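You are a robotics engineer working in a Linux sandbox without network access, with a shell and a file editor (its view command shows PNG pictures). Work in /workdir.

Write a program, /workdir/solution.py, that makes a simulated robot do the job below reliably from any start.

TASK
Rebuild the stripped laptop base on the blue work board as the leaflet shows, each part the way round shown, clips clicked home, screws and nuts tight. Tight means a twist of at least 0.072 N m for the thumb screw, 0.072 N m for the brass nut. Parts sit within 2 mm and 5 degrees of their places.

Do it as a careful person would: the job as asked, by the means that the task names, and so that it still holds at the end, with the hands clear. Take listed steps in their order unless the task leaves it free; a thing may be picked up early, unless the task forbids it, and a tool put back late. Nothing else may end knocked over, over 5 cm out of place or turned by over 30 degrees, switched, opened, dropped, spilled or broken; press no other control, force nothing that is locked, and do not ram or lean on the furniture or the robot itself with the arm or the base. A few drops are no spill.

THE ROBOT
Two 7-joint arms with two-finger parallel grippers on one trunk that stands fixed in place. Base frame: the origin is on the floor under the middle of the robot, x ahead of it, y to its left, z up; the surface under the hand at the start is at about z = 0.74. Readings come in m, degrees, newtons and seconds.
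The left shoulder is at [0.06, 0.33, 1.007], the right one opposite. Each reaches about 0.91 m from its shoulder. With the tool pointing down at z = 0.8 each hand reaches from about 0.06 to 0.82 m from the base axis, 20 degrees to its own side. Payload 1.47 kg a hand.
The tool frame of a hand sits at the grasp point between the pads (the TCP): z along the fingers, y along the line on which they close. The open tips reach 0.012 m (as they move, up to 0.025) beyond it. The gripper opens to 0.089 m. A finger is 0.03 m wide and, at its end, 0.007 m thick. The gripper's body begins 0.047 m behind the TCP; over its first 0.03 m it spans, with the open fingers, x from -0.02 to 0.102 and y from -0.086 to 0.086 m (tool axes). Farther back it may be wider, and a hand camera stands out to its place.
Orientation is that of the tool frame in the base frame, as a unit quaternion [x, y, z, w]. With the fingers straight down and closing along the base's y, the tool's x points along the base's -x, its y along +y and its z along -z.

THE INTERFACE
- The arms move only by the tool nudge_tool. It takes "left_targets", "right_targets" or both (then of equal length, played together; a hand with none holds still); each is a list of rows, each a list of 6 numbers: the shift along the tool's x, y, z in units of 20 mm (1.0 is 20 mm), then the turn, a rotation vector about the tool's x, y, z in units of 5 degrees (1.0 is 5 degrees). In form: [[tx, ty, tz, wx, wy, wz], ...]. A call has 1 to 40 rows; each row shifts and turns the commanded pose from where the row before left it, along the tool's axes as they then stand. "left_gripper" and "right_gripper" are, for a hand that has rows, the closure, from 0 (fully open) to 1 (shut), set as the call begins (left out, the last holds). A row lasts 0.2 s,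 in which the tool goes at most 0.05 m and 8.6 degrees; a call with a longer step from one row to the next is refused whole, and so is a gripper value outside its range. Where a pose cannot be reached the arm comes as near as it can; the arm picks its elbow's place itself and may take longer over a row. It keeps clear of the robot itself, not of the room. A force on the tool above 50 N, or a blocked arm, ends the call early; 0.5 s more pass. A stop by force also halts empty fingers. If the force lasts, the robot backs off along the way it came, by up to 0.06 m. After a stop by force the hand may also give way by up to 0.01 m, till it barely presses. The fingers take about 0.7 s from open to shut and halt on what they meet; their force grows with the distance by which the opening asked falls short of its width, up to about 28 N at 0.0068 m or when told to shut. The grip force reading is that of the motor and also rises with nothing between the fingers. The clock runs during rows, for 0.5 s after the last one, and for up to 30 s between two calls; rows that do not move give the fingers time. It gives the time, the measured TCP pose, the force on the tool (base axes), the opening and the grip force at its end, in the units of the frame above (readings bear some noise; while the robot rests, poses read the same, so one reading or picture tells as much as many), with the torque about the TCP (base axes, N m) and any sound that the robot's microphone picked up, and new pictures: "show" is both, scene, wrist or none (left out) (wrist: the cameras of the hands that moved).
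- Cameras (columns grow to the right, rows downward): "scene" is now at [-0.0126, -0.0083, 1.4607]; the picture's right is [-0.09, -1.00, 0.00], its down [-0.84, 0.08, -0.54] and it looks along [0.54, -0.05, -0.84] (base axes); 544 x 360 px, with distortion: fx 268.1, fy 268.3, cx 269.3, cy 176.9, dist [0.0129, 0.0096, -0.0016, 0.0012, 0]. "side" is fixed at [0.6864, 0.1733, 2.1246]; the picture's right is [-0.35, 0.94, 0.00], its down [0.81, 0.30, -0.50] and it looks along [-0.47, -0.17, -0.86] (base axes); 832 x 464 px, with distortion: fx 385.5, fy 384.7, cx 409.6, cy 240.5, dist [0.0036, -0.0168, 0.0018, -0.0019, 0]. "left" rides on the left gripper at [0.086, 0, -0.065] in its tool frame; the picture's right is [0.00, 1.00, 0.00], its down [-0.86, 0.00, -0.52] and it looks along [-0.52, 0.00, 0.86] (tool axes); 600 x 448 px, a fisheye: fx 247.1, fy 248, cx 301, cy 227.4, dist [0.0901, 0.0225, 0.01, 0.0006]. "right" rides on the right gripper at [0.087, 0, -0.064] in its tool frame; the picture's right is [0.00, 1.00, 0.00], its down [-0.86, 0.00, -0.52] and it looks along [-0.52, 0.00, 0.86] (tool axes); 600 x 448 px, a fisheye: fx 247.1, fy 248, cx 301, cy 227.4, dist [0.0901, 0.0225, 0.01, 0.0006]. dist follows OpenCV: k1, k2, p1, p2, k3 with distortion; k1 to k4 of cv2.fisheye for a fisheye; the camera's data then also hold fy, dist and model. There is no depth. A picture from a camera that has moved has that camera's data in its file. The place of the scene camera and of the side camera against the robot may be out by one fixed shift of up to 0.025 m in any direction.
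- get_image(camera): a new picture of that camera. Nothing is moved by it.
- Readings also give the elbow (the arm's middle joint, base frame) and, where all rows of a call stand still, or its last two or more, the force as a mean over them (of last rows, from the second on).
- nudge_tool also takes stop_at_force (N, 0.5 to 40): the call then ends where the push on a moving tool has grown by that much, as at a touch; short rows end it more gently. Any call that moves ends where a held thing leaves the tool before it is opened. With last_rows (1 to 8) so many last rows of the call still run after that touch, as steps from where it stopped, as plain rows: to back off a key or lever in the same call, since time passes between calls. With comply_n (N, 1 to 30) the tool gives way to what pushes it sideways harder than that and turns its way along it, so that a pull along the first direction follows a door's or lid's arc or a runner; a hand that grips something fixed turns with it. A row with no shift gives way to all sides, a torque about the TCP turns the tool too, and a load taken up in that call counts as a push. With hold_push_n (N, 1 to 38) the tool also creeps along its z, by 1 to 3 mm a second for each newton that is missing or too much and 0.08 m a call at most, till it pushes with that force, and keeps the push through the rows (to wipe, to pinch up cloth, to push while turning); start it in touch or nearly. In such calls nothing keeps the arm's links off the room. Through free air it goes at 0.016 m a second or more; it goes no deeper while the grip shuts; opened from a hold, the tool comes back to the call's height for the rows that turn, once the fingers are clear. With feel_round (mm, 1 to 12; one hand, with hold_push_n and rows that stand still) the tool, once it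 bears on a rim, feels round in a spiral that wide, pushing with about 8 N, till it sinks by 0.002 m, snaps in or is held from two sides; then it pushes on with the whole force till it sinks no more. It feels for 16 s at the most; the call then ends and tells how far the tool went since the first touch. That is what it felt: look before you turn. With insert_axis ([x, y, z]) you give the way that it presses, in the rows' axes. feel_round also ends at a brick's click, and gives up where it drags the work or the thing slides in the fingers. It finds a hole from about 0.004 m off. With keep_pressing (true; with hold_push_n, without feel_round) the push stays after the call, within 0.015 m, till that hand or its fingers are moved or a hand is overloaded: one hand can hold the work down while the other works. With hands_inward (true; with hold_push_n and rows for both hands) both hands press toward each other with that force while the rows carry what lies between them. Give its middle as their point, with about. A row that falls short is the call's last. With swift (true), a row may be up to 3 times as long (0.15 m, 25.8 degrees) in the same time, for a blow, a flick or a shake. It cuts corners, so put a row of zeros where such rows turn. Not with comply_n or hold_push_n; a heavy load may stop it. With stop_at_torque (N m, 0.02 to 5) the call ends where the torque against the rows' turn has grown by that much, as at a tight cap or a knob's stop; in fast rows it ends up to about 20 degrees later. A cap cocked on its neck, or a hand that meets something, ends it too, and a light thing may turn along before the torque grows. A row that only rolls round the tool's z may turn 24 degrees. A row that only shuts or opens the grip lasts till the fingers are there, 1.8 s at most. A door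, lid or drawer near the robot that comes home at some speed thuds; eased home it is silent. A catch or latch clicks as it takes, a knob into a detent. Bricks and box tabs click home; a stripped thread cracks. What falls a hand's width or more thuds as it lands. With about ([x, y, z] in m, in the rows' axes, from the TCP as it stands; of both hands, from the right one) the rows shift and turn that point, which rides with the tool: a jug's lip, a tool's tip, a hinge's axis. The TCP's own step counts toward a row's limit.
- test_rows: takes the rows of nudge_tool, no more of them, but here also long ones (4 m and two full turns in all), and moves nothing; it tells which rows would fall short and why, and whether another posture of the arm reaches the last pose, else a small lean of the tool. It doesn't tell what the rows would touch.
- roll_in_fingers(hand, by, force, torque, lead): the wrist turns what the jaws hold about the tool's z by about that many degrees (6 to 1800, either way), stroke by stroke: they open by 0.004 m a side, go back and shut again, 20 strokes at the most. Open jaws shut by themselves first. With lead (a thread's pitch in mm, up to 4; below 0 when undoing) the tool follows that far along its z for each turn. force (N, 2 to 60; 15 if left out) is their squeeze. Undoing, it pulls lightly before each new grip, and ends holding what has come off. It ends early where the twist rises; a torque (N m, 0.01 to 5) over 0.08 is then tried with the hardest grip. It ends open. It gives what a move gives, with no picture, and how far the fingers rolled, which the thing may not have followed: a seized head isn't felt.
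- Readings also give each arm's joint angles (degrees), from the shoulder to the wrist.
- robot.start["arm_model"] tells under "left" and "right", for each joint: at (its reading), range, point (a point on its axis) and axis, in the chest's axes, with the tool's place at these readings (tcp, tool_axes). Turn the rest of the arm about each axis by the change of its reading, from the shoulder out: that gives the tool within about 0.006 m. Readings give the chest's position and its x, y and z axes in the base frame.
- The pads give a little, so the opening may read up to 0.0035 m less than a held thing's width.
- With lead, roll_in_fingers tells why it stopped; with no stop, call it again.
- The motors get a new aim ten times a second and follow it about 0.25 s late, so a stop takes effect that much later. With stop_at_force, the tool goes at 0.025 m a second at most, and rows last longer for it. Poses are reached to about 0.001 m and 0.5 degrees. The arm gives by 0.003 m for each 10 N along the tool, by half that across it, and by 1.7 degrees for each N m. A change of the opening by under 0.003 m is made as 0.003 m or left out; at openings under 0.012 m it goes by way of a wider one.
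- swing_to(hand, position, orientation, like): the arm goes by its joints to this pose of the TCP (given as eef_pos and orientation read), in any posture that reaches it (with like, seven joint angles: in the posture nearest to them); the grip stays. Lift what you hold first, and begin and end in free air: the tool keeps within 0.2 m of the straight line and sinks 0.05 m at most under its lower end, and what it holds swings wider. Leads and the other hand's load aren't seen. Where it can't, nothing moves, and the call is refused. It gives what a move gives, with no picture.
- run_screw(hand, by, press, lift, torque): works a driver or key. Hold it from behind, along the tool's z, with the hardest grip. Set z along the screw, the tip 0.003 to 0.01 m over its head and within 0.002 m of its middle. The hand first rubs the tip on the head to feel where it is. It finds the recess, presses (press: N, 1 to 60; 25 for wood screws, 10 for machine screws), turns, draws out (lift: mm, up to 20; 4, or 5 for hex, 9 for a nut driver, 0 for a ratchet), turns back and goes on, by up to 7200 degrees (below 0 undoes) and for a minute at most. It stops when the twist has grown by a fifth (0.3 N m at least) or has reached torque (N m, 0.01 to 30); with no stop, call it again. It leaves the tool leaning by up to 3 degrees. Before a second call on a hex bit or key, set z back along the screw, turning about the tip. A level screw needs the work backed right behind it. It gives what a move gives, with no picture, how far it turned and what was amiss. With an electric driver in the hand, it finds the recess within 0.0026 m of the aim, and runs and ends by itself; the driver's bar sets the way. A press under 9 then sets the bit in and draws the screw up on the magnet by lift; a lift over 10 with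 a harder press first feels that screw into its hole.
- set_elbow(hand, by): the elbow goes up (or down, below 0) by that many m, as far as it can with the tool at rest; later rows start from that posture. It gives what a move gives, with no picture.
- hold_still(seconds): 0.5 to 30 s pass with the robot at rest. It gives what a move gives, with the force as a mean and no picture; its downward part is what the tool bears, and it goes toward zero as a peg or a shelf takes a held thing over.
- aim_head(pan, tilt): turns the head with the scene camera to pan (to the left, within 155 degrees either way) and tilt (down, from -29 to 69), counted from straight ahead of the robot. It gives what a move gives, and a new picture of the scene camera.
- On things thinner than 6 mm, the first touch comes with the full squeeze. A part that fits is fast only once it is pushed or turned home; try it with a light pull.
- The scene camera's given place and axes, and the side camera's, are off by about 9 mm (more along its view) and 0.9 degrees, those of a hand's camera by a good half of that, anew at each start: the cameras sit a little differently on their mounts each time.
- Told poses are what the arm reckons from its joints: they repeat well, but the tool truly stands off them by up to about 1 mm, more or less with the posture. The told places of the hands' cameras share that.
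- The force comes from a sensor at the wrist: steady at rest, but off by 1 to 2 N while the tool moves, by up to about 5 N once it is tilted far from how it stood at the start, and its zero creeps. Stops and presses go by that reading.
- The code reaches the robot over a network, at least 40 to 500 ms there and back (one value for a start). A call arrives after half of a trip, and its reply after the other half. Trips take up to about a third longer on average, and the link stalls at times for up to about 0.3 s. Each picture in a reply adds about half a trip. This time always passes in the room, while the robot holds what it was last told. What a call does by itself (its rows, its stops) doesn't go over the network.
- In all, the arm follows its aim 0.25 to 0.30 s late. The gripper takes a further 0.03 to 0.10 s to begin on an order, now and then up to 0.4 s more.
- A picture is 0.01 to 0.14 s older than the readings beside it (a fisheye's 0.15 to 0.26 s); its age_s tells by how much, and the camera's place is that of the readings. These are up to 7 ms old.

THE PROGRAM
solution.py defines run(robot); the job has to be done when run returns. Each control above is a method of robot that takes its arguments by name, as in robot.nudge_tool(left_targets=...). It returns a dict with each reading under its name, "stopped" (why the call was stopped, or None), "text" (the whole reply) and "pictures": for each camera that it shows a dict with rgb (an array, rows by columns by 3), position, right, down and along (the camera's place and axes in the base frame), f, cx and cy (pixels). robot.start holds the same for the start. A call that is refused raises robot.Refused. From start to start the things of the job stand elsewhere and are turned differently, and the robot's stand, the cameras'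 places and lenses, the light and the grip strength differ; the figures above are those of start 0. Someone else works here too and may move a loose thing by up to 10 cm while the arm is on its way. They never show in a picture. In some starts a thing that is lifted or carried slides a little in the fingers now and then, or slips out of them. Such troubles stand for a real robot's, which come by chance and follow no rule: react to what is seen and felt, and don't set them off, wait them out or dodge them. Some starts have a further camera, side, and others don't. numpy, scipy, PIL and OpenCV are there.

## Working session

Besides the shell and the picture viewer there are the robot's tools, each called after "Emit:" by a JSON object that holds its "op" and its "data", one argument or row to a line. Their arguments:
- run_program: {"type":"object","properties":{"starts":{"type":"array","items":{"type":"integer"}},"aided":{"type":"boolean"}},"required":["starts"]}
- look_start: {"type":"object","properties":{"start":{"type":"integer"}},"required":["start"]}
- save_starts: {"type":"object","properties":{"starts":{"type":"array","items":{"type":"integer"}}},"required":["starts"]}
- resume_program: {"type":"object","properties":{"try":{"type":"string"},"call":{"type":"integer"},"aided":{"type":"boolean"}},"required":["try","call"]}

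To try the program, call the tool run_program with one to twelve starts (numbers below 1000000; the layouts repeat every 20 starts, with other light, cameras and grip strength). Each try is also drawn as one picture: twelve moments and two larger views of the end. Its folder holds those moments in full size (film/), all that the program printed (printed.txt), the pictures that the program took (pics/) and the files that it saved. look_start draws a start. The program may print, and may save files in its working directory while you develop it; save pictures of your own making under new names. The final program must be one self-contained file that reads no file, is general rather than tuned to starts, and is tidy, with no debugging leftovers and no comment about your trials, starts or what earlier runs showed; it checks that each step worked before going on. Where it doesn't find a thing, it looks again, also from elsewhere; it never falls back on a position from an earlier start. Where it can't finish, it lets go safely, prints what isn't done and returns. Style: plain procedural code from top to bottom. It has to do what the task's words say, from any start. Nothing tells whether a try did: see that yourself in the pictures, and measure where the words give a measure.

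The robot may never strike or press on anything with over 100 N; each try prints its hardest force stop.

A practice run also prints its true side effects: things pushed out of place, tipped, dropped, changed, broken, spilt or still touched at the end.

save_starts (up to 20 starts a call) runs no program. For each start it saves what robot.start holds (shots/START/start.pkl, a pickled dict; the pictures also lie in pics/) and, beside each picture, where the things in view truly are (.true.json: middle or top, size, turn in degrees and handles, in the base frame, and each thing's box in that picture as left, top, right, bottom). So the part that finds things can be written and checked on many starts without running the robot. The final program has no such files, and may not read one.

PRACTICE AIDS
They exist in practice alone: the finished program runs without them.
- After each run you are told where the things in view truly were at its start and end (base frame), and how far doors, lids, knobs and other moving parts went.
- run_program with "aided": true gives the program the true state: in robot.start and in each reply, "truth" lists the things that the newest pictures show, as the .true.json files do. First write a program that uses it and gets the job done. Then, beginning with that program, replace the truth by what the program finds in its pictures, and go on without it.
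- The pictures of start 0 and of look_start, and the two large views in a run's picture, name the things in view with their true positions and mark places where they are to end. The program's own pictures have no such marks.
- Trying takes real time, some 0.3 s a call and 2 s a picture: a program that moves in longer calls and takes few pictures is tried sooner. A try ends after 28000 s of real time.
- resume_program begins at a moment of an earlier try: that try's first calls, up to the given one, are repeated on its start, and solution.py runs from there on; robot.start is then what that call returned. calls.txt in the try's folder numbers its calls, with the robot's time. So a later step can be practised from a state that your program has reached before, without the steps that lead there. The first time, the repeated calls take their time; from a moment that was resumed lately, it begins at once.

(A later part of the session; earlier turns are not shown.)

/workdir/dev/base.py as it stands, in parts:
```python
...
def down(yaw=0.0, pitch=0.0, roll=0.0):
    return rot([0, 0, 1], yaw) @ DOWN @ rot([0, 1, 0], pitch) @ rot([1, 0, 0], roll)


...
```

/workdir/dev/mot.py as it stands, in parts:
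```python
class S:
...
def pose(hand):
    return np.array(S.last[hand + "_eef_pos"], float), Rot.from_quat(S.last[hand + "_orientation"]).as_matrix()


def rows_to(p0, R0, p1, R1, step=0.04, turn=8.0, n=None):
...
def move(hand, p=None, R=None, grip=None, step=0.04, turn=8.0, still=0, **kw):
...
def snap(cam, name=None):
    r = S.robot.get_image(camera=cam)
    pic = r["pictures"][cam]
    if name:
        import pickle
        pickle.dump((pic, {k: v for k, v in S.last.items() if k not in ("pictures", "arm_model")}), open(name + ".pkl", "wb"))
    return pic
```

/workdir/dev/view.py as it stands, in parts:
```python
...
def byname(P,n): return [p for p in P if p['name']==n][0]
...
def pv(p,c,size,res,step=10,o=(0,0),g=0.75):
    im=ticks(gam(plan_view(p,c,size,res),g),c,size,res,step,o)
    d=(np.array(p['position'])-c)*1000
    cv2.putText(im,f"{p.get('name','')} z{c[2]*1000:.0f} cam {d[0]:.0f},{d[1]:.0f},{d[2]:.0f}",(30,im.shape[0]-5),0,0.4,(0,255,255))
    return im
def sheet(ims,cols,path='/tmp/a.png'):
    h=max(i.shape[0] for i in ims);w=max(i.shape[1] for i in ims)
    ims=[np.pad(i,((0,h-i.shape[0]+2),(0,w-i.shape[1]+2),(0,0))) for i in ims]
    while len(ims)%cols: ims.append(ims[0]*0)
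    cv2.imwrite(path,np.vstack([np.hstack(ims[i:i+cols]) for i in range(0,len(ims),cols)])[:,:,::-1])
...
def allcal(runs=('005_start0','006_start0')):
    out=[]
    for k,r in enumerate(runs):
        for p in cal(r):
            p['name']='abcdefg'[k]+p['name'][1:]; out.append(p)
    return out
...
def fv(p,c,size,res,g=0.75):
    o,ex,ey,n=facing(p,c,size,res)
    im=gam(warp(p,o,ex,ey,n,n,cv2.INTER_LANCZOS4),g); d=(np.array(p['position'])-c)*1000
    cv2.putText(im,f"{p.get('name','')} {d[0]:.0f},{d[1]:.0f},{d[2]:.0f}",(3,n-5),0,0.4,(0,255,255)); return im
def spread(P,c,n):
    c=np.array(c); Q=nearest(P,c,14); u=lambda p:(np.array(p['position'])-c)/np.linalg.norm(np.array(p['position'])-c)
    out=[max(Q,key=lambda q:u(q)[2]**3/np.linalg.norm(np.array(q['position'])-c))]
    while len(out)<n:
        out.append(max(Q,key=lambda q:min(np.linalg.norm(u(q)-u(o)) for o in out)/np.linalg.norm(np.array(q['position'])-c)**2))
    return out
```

View /tmp/a.png

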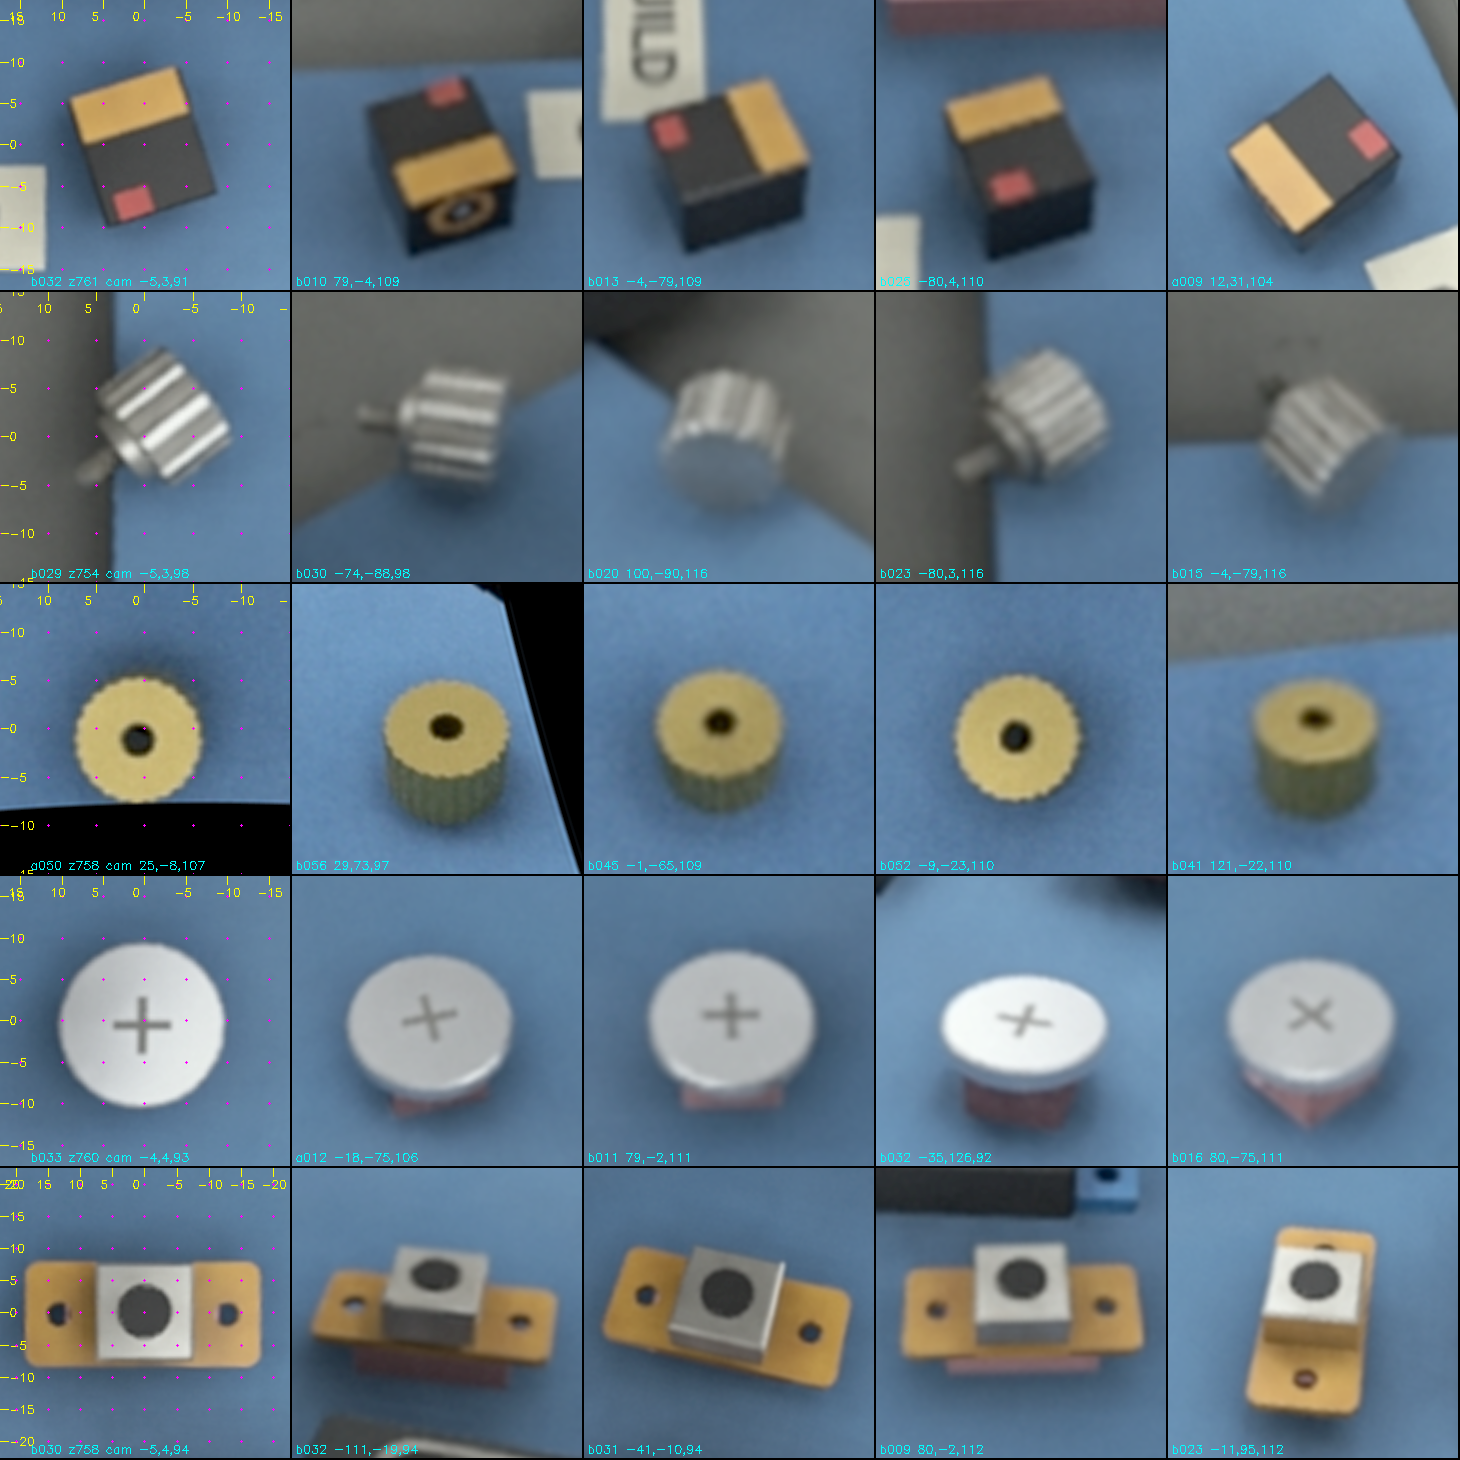

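```bash
cd /workdir; cat > /tmp/m.py <<'E'
import sys; sys.path.insert(0,'/workdir/dev')
from view import *
P=allcal()
ims=[]
for c,s in (([0.382,0.252,0.761],0.08),([0.425,0.125,0.758],0.075),([0.351,-0.508,0.758],0.08)):
    Q=spread(P,c,4)
    ims+=[pv(Q[0],np.array(c),(s,s),s/420,10,c[:2])]+[fv(q,c,s,s/420) for q in Q[1:]]
sheet(ims,4)
ims=[]
for c,s in (([0.335,-0.152,0.758],0.045),([0.335,-0.218,0.758],0.045),([0.335,0.038,0.758],0.075),([0.51,0.135,0.756],0.09)):
    Q=spread(P,c,2)
    ims+=[pv(Q[0],np.array(c),(s,s),s/420,5 if s<0.05 else 10,c[:2])]+[fv(q,c,s,s/420) for q in Q[1:]]
sheet(ims,4,'/tmp/b.png')
E
python3 /tmp/m.py
```

```text
(no output)
```

View /tmp/a.png

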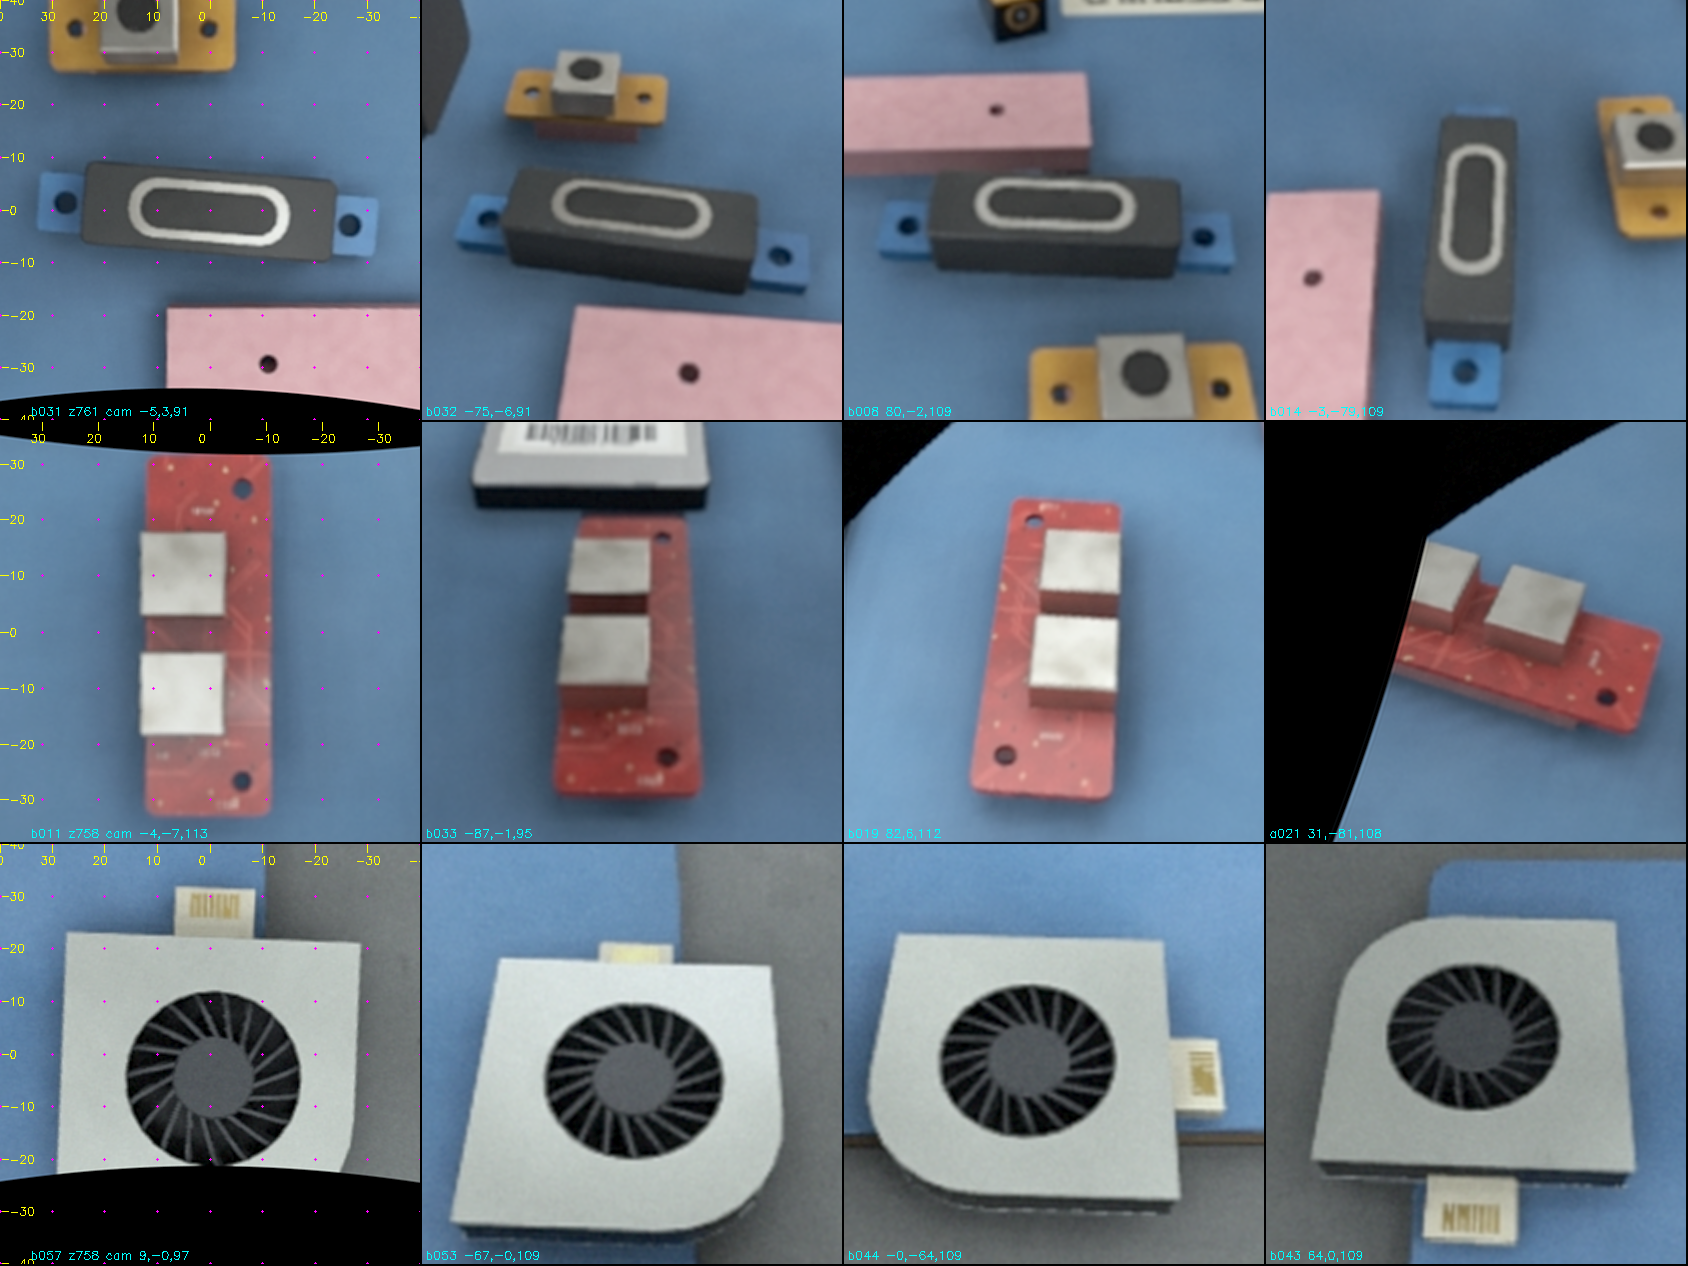

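View /tmp/b.png

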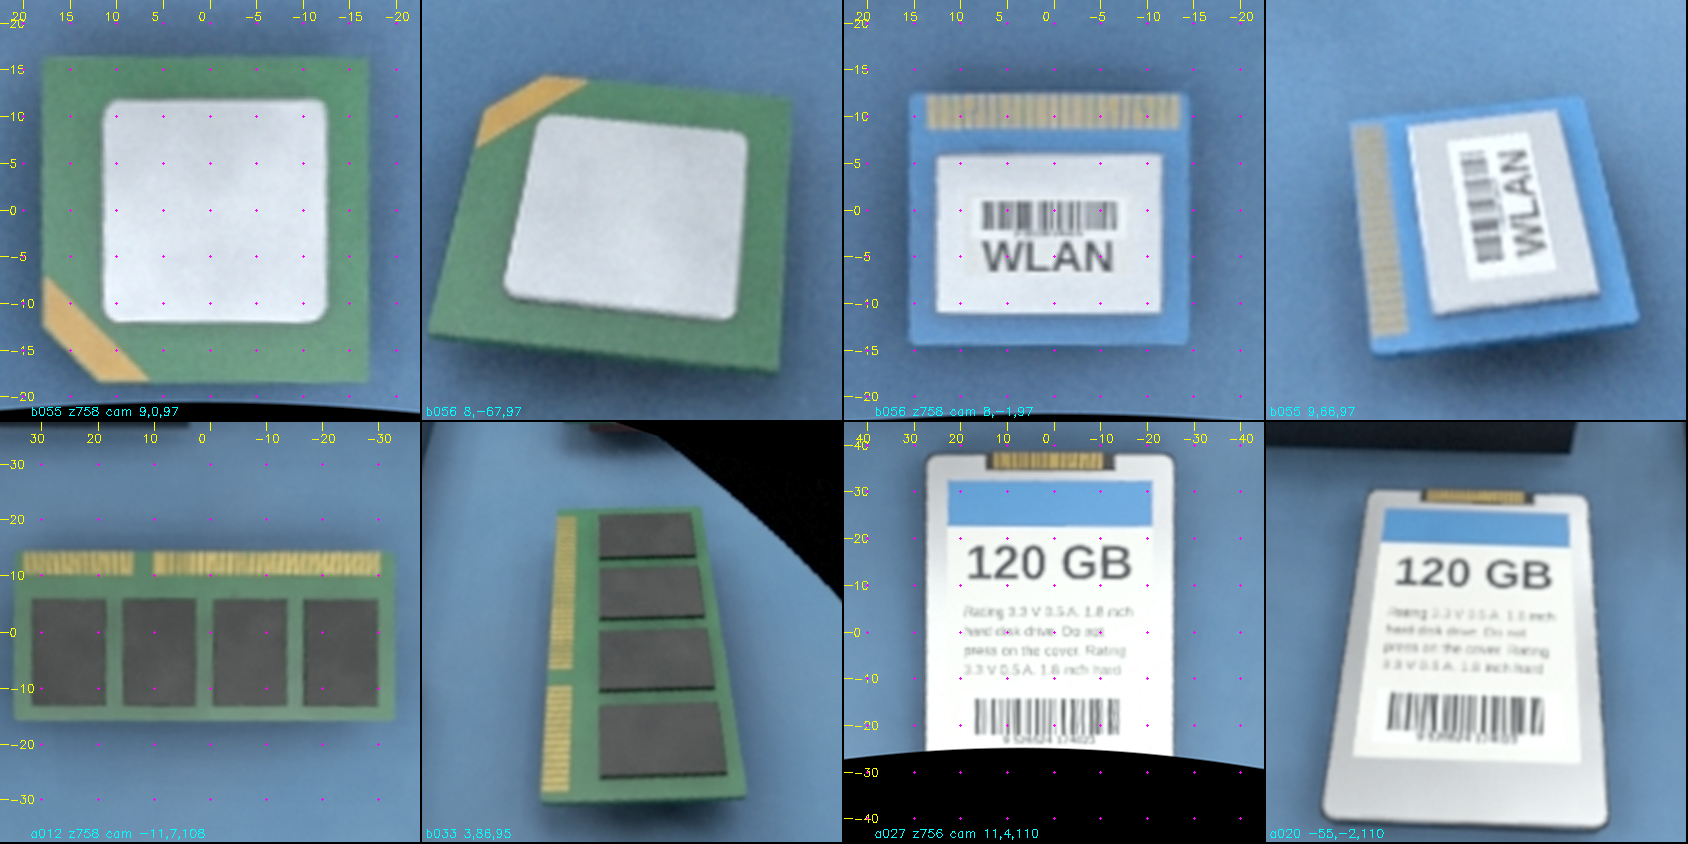

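```bash
cd /workdir; cat > /tmp/m.py <<'E'
import sys; sys.path.insert(0,'/workdir/dev')
from view import *
P=allcal()
ims=[]
c=np.array([0.41,-0.315,0.770]); s=0.135
ims=[pv(byname(P,'b058'),c,(s,s),s/560,10,c[:2])]+[fv(byname(P,n),c-[0,0,0.01],s,s/560) for n in ('b046','b042','b052')]
c=np.array([0.592,0.21,0.766]); 
ims+=[np.vstack([pv(byname(P,'b021'),c,(0.07,0.22),0.22/560,10,c[:2]),pv(byname(P,'b022'),c,(0.07,0.22),0.22/560,10,c[:2]),pv(byname(P,'a028'),c,(0.07,0.22),0.22/560,10,c[:2])])]
ims+=[fv(byname(P,'b048'),[0.55,-0.18,0.755],0.12,0.12/560,0.55)]
sheet(ims,3)
ims=[fv(byname(P,n),c,s,s/560,0.55) for n,c,s in (('b018',[0.51,0.03,0.755],0.11),('b006',[0.42,0.03,0.755],0.11),('b027',[0.42,0.03,0.755],0.11),('b028',[0.53,0.03,0.755],0.11),('b039',[0.42,-0.18,0.755],0.11),('b049',[0.55,-0.40,0.768],0.11))]
sheet(ims,3,'/tmp/b.png')
E
python3 /tmp/m.py
```

```text
(no output)
```

View /tmp/a.png

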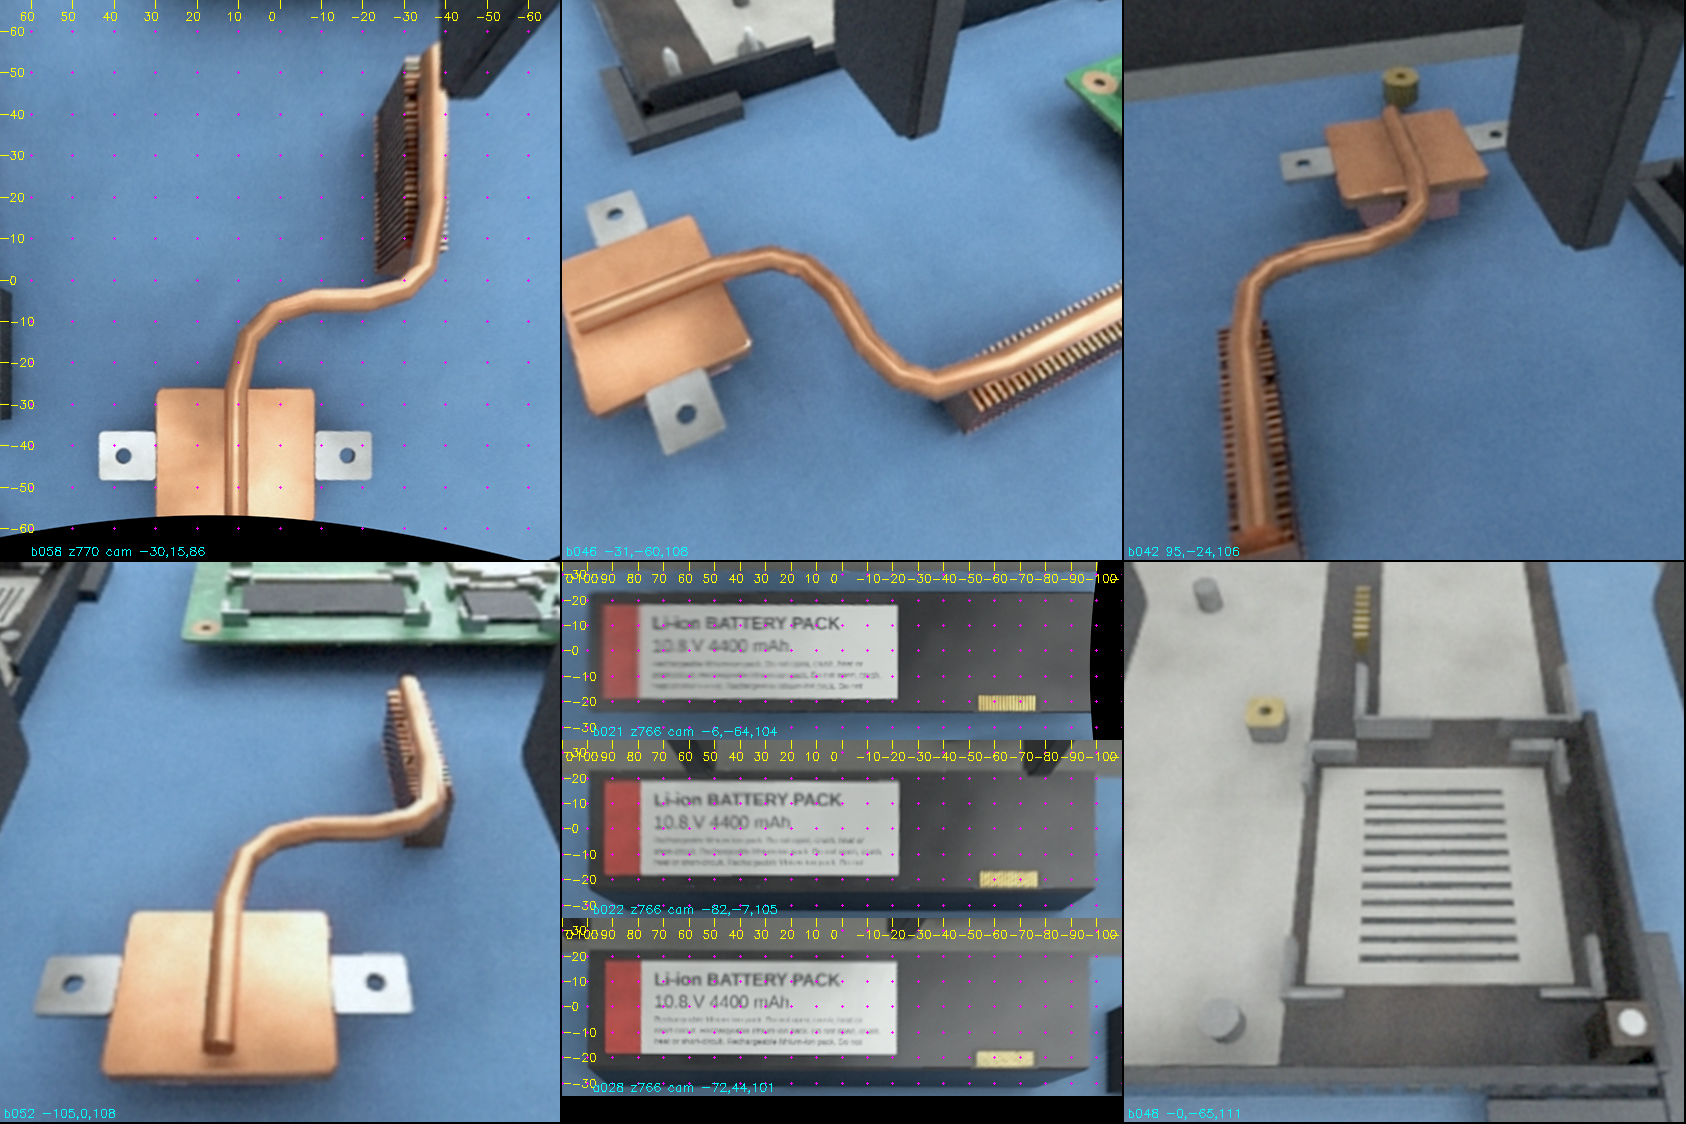

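View /tmp/b.png

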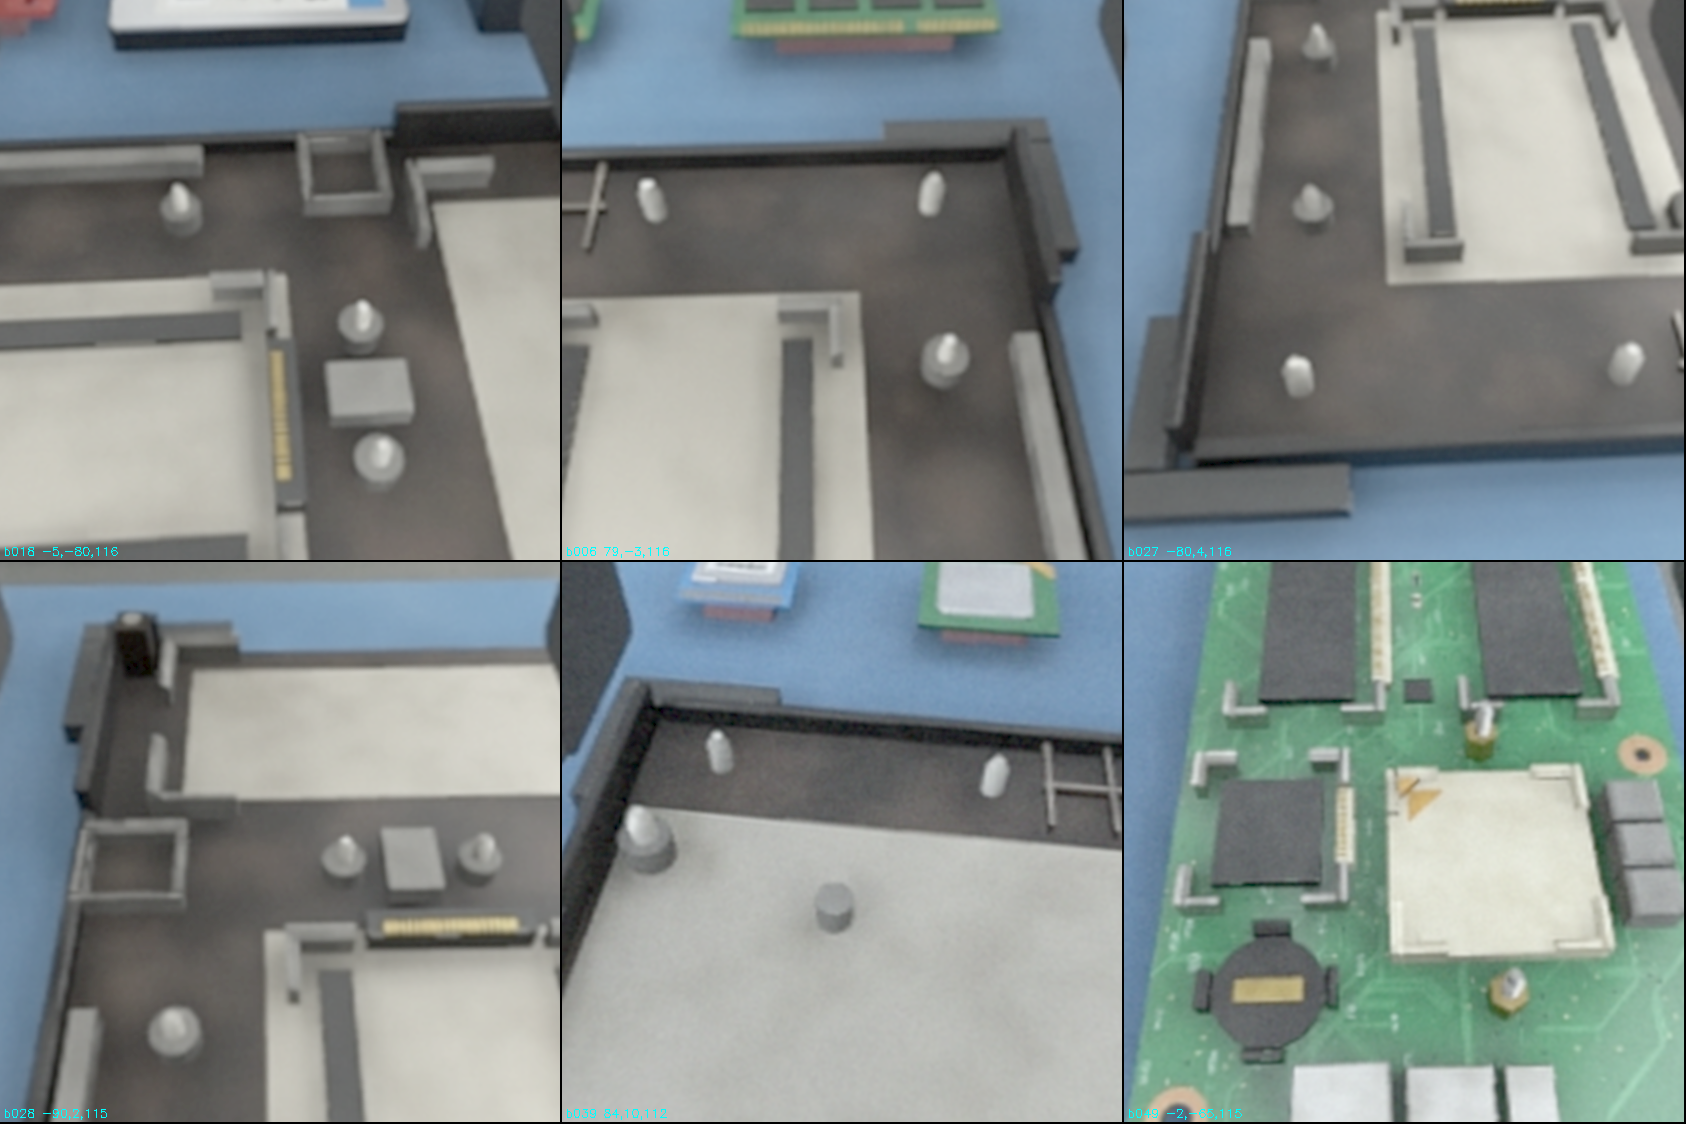

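```bash
cd /workdir
cat > dev/t1.py <<'E'
import time
def brief(r, h):
    print(r["time"], r["stopped"], r[h+"_eef_pos"], r[h+"_orientation"], r[h+"_force"], r[h+"_moment"], r[h+"_finger_gap"], r[h+"_grasp_force"], round(time.time()-T0,1))
T0 = time.time()
def run(robot):
    S.robot, S.last = robot, robot.start
    h = "left"
    brief(move(h, [0.51, 0.26, 0.80], down(90), still=2), h)
    k = 0
    for g in (0, 0.25, 0.5, 0.75, 0.86, 1.0):
        brief(move(h, [0.51, 0.26, 0.782], down(90), grip=g, still=5), h)
        snap(h, f"s{k:03d}_{h}"); k += 1
        r = move(h, [0.51, 0.26, 0.75], down(90), stop_at_force=4, step=0.002)
        brief(r, h)
        if g == 0: print(r["text"])
        r = robot.nudge_tool(left_targets=[[0]*6]*3); S.last = r; brief(r, h)
        r = robot.nudge_tool(left_targets=[[0,0,-0.25,0,0,0]]+[[0]*6]*2); S.last = r; brief(r, h)
    print("small steps")
    for i in range(4):
        r = robot.nudge_tool(left_targets=[[0.015,0,0,0,0,0]]); S.last = r; brief(r, h)
    print("long")
    r = robot.nudge_tool(left_targets=[[0,0,-2,0,0,0]]*2); brief(r, h)
    r = robot.nudge_tool(left_targets=[[0]*6]); brief(r, h)
    r = robot.nudge_tool(left_targets=[[0]*6]); brief(r, h)
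    r = robot.nudge_tool(left_targets=[[0,0,2,0,0,0]]*2); brief(r, h)
    r = robot.nudge_tool(left_targets=[[0]*6]); brief(r, h)
    r = robot.nudge_tool(left_targets=[[0]*6]); brief(r, h); S.last = r
    print("press")
    r = robot.nudge_tool(left_targets=[[0]*6]*15, hold_push_n=15); brief(r, h); print(r["text"][:300])
    r = robot.nudge_tool(left_targets=[[0]*6]*3); brief(r, h); S.last = r
    brief(move(h, [0.45, 0.3, 0.9], down(90), still=2), h)
    p0, R0 = pose(h)
    r = robot.test_rows(left_targets=rows_to(p0, R0, np.array([0.40,0.3,0.8]), down(-90,-62), n=5)); print(r)
    r = robot.swing_to(hand="left", position=[0.40,0.28,0.86], orientation=list(Rot.from_matrix(down(-90,-62)).as_quat())); print(r["text"])
    S.last = r
    snap("scene"); snap("side")
    brief(move(h, [0.45, 0.28, 0.80], down(-90,-62), still=2, stop_at_force=5), h)
    r = move(h, [0.45, 0.28, 0.76], down(-90,-62), grip=0.8, stop_at_force=4, step=0.002); brief(r, h)
    snap("scene"); snap("side"); snap(h, f"s{k:03d}_{h}")
    brief(move(h, [0.45, 0.28, 0.85]), h)
E
cat dev/base.py dev/mot.py dev/t1.py > solution.py
```

```text
(no output)
```

Emit:
{"op": "run_program", "data": {
  "starts": [0]
}}

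```text
start 0: the program ran to its end; ended at 67 s after 54 calls; force stops 0; side effects: none; picture: runs/007_start0/film.png
truly, at the start (base frame, m): laptop speaker middle [0.382, 0.252, 0.754], turned -95.0 degrees; laptop speaker middle [0.452, 0.357, 0.754], turned -94.0 degrees; red port card middle [0.425, 0.125, 0.76], turned -90.0 degrees; orange switch card middle [0.418, 0.265, 0.76], turned -90.0 degrees; laptop mainboard middle [0.558, -0.37, 0.77], turned -90.0 degrees; socket processor middle [0.335, -0.152, 0.757], turned -90.0 degrees; laptop heat sink middle [0.41, -0.315, 0.761], turned -90.0 degrees; laptop fan middle [0.351, -0.508, 0.753], turned 88.0 degrees; power jack middle [0.312, 0.243, 0.754], turned -163.0 degrees; small drive middle [0.51, 0.135, 0.752], turned -90.0 degrees; thumb screw middle [0.487, 0.357, 0.754], turned 87.0 degrees; thumb screw middle [0.281, 0.273, 0.746], turned -34.0 degrees; brass nut middle [0.485, -0.466, 0.753], turned -30.0 degrees; brass nut middle [0.314, -0.292, 0.753], turned -47.0 degrees; laptop memory middle [0.335, 0.038, 0.758], turned -90.0 degrees; laptop memory middle [0.335, -0.064, 0.758], turned -90.0 degrees
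truly, at the end (base frame, m): laptop speaker middle [0.382, 0.252, 0.754], turned -95.0 degrees; laptop speaker middle [0.452, 0.356, 0.754], turned -94.0 degrees; red port card middle [0.425, 0.125, 0.76], turned -90.0 degrees; orange switch card middle [0.418, 0.265, 0.76], turned -90.0 degrees; laptop mainboard middle [0.558, -0.37, 0.77], turned -90.0 degrees; socket processor middle [0.335, -0.152, 0.757], turned -90.0 degrees; laptop heat sink middle [0.41, -0.315, 0.761], turned -90.0 degrees; laptop fan middle [0.352, -0.508, 0.753], turned 88.0 degrees; power jack middle [0.312, 0.243, 0.754], turned -163.0 degrees; small drive middle [0.51, 0.135, 0.752], turned -90.0 degrees; thumb screw middle [0.489, 0.359, 0.754], turned 38.0 degrees; thumb screw middle [0.281, 0.273, 0.746], turned -34.0 degrees; brass nut middle [0.485, -0.466, 0.753], turned -30.0 degrees; brass nut middle [0.314, -0.292, 0.753], turned -47.0 degrees; laptop memory middle [0.335, 0.038, 0.758], turned -90.0 degrees; laptop memory middle [0.335, -0.064, 0.758], turned -90.0 degrees
, 0.709, 0.0, 0.0] [0.4, -0.2, 0.0] [0.03, 0.06, 0.01] 0.0 22.3 190.7
47.9 None [0.5088, 0.2587, 0.8572] [-0.705, 0.709, 0.0, 0.0] [0.4, -0.1, 0.0] [0.03, 0.06, 0.01] 0.0 21.9 192.6
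49.0 None [0.5092, 0.2585, 0.7772] [-0.705, 0.709, 0.0, 0.0] [0.1, -0.2, -0.2] [0.03, 0.02, 0.0] 0.0 22.6 195.6
49.8 None [0.5093, 0.2585, 0.7775] [-0.705, 0.709, 0.0, 0.0] [0.1, -0.3, 0.0] [0.04, 0.02, 0.01] 0.0 22.5 197.5
50.6 None [0.5093, 0.2585, 0.7775] [-0.705, 0.709, 0.0, 0.0] [0.1, -0.2, -0.1] [0.03, 0.03, 0.0] 0.0 22.2 199.6
press
54.2 None [0.5098, 0.2587, 0.7726] [-0.705, 0.709, 0.0, 0.0] [-6.3, 1.0, 13.9] [0.07, 0.15, 0.0] 0.0 21.7 221.7
time: 54.2
left_eef_pos: [0.5098, 0.2587, 0.7726]
left_orientation: [-0.705, 0.709, 0.0, 0.0]
left_force: [-6.3, 1.0, 13.9]
left_mean force: [-6.34, 1.12, 13.88]
left_moment: [0.07, 0.15, 0.0]
left_finger_gap: 0.0
left_grasp_force: 21.7
left_joint angles: [13.0, 17.0, -3.9, 131.8, 2.2, 31.3, -82.9]

55.4 None [0.5098, 0.2587, 0.7726] [-0.705, 0.709, 0.0, 0.0] [-6.3, 1.1, 13.8] [0.07, 0.14, -0.01] 0.0 22.2 230.1
57.2 None [0.4487, 0.3, 0.8934] [0.708, -0.706, 0.001, -0.001] [0.4, -0.1, 0.1] [0.02, 0.07, 0.0] 0.0 22.5 236.5
{'stopped': None, 'text': 'every row is in reach', 'every row is in reach': '', 'pictures': {}}
time: 60.3
left_eef_pos: [0.4001, 0.2802, 0.8598]
left_orientation: [0.605, 0.608, -0.364, 0.363]
left_force: [0.1, -0.3, -0.2]
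left_moment: [0.01, 0.02, 0.0]
left_finger_gap: 0.0
left_grasp_force: 22.9
left_joint angles: [-19.0, 7.7, -5.2, 141.6, 56.1, 77.6, 28.5]
left_elbow: [0.1452, 0.3639, 1.2902]
right_eef_pos: [0.4277, -0.388, 1.0414]
right_orientation: [0.0, 1.0, 0.0, 0.0]
right_force: [0.1, 0.0, 0.0]
right_moment: [0.01, 0.01, 0.0]
right_finger_gap: 0.0888
right_grasp_force: 0.0
right_joint angles: [-61.6, -29.9, 42.0, 124.6, 19.8, 79.2, 152.5]
right_elbow: [0.038, -0.215, 1.2802]
chest position: [-0.0001, -0.0001, 1.0071]
chest axes: [[1.0, 0.0, 0.0], [0.0, 1.0, 0.0], [0.0, 0.0, 1.0]]
head pan, tilt: [-5.3, 57.4]
64.6 None [0.4497, 0.2791, 0.8005] [0.607, 0.605, -0.363, 0.365] [0.2, -0.2, 0.6] [0.08, 0.01, -0.01] 0.0 22.3 272.4
65.8 stopped in row 3 (left hand): the force on the tool changed by as much as was asked; the commanded pose now lies on the row's line, as far along as the tool got [0.4497, 0.2796, 0.7995] [0.608, 0.607, -0.361, 0.364] [-0.3, 0.2, 2.5] [0.28, 0.07, 0.03] 0.0181 0.1 283.3
67.2 None [0.4501, 0.2805, 0.85] [0.607, 0.606, -0.362, 0.365] [0.3, -0.6, 0.1] [0.08, 0.03, -0.03] 0.0181 0.0 298.0
```

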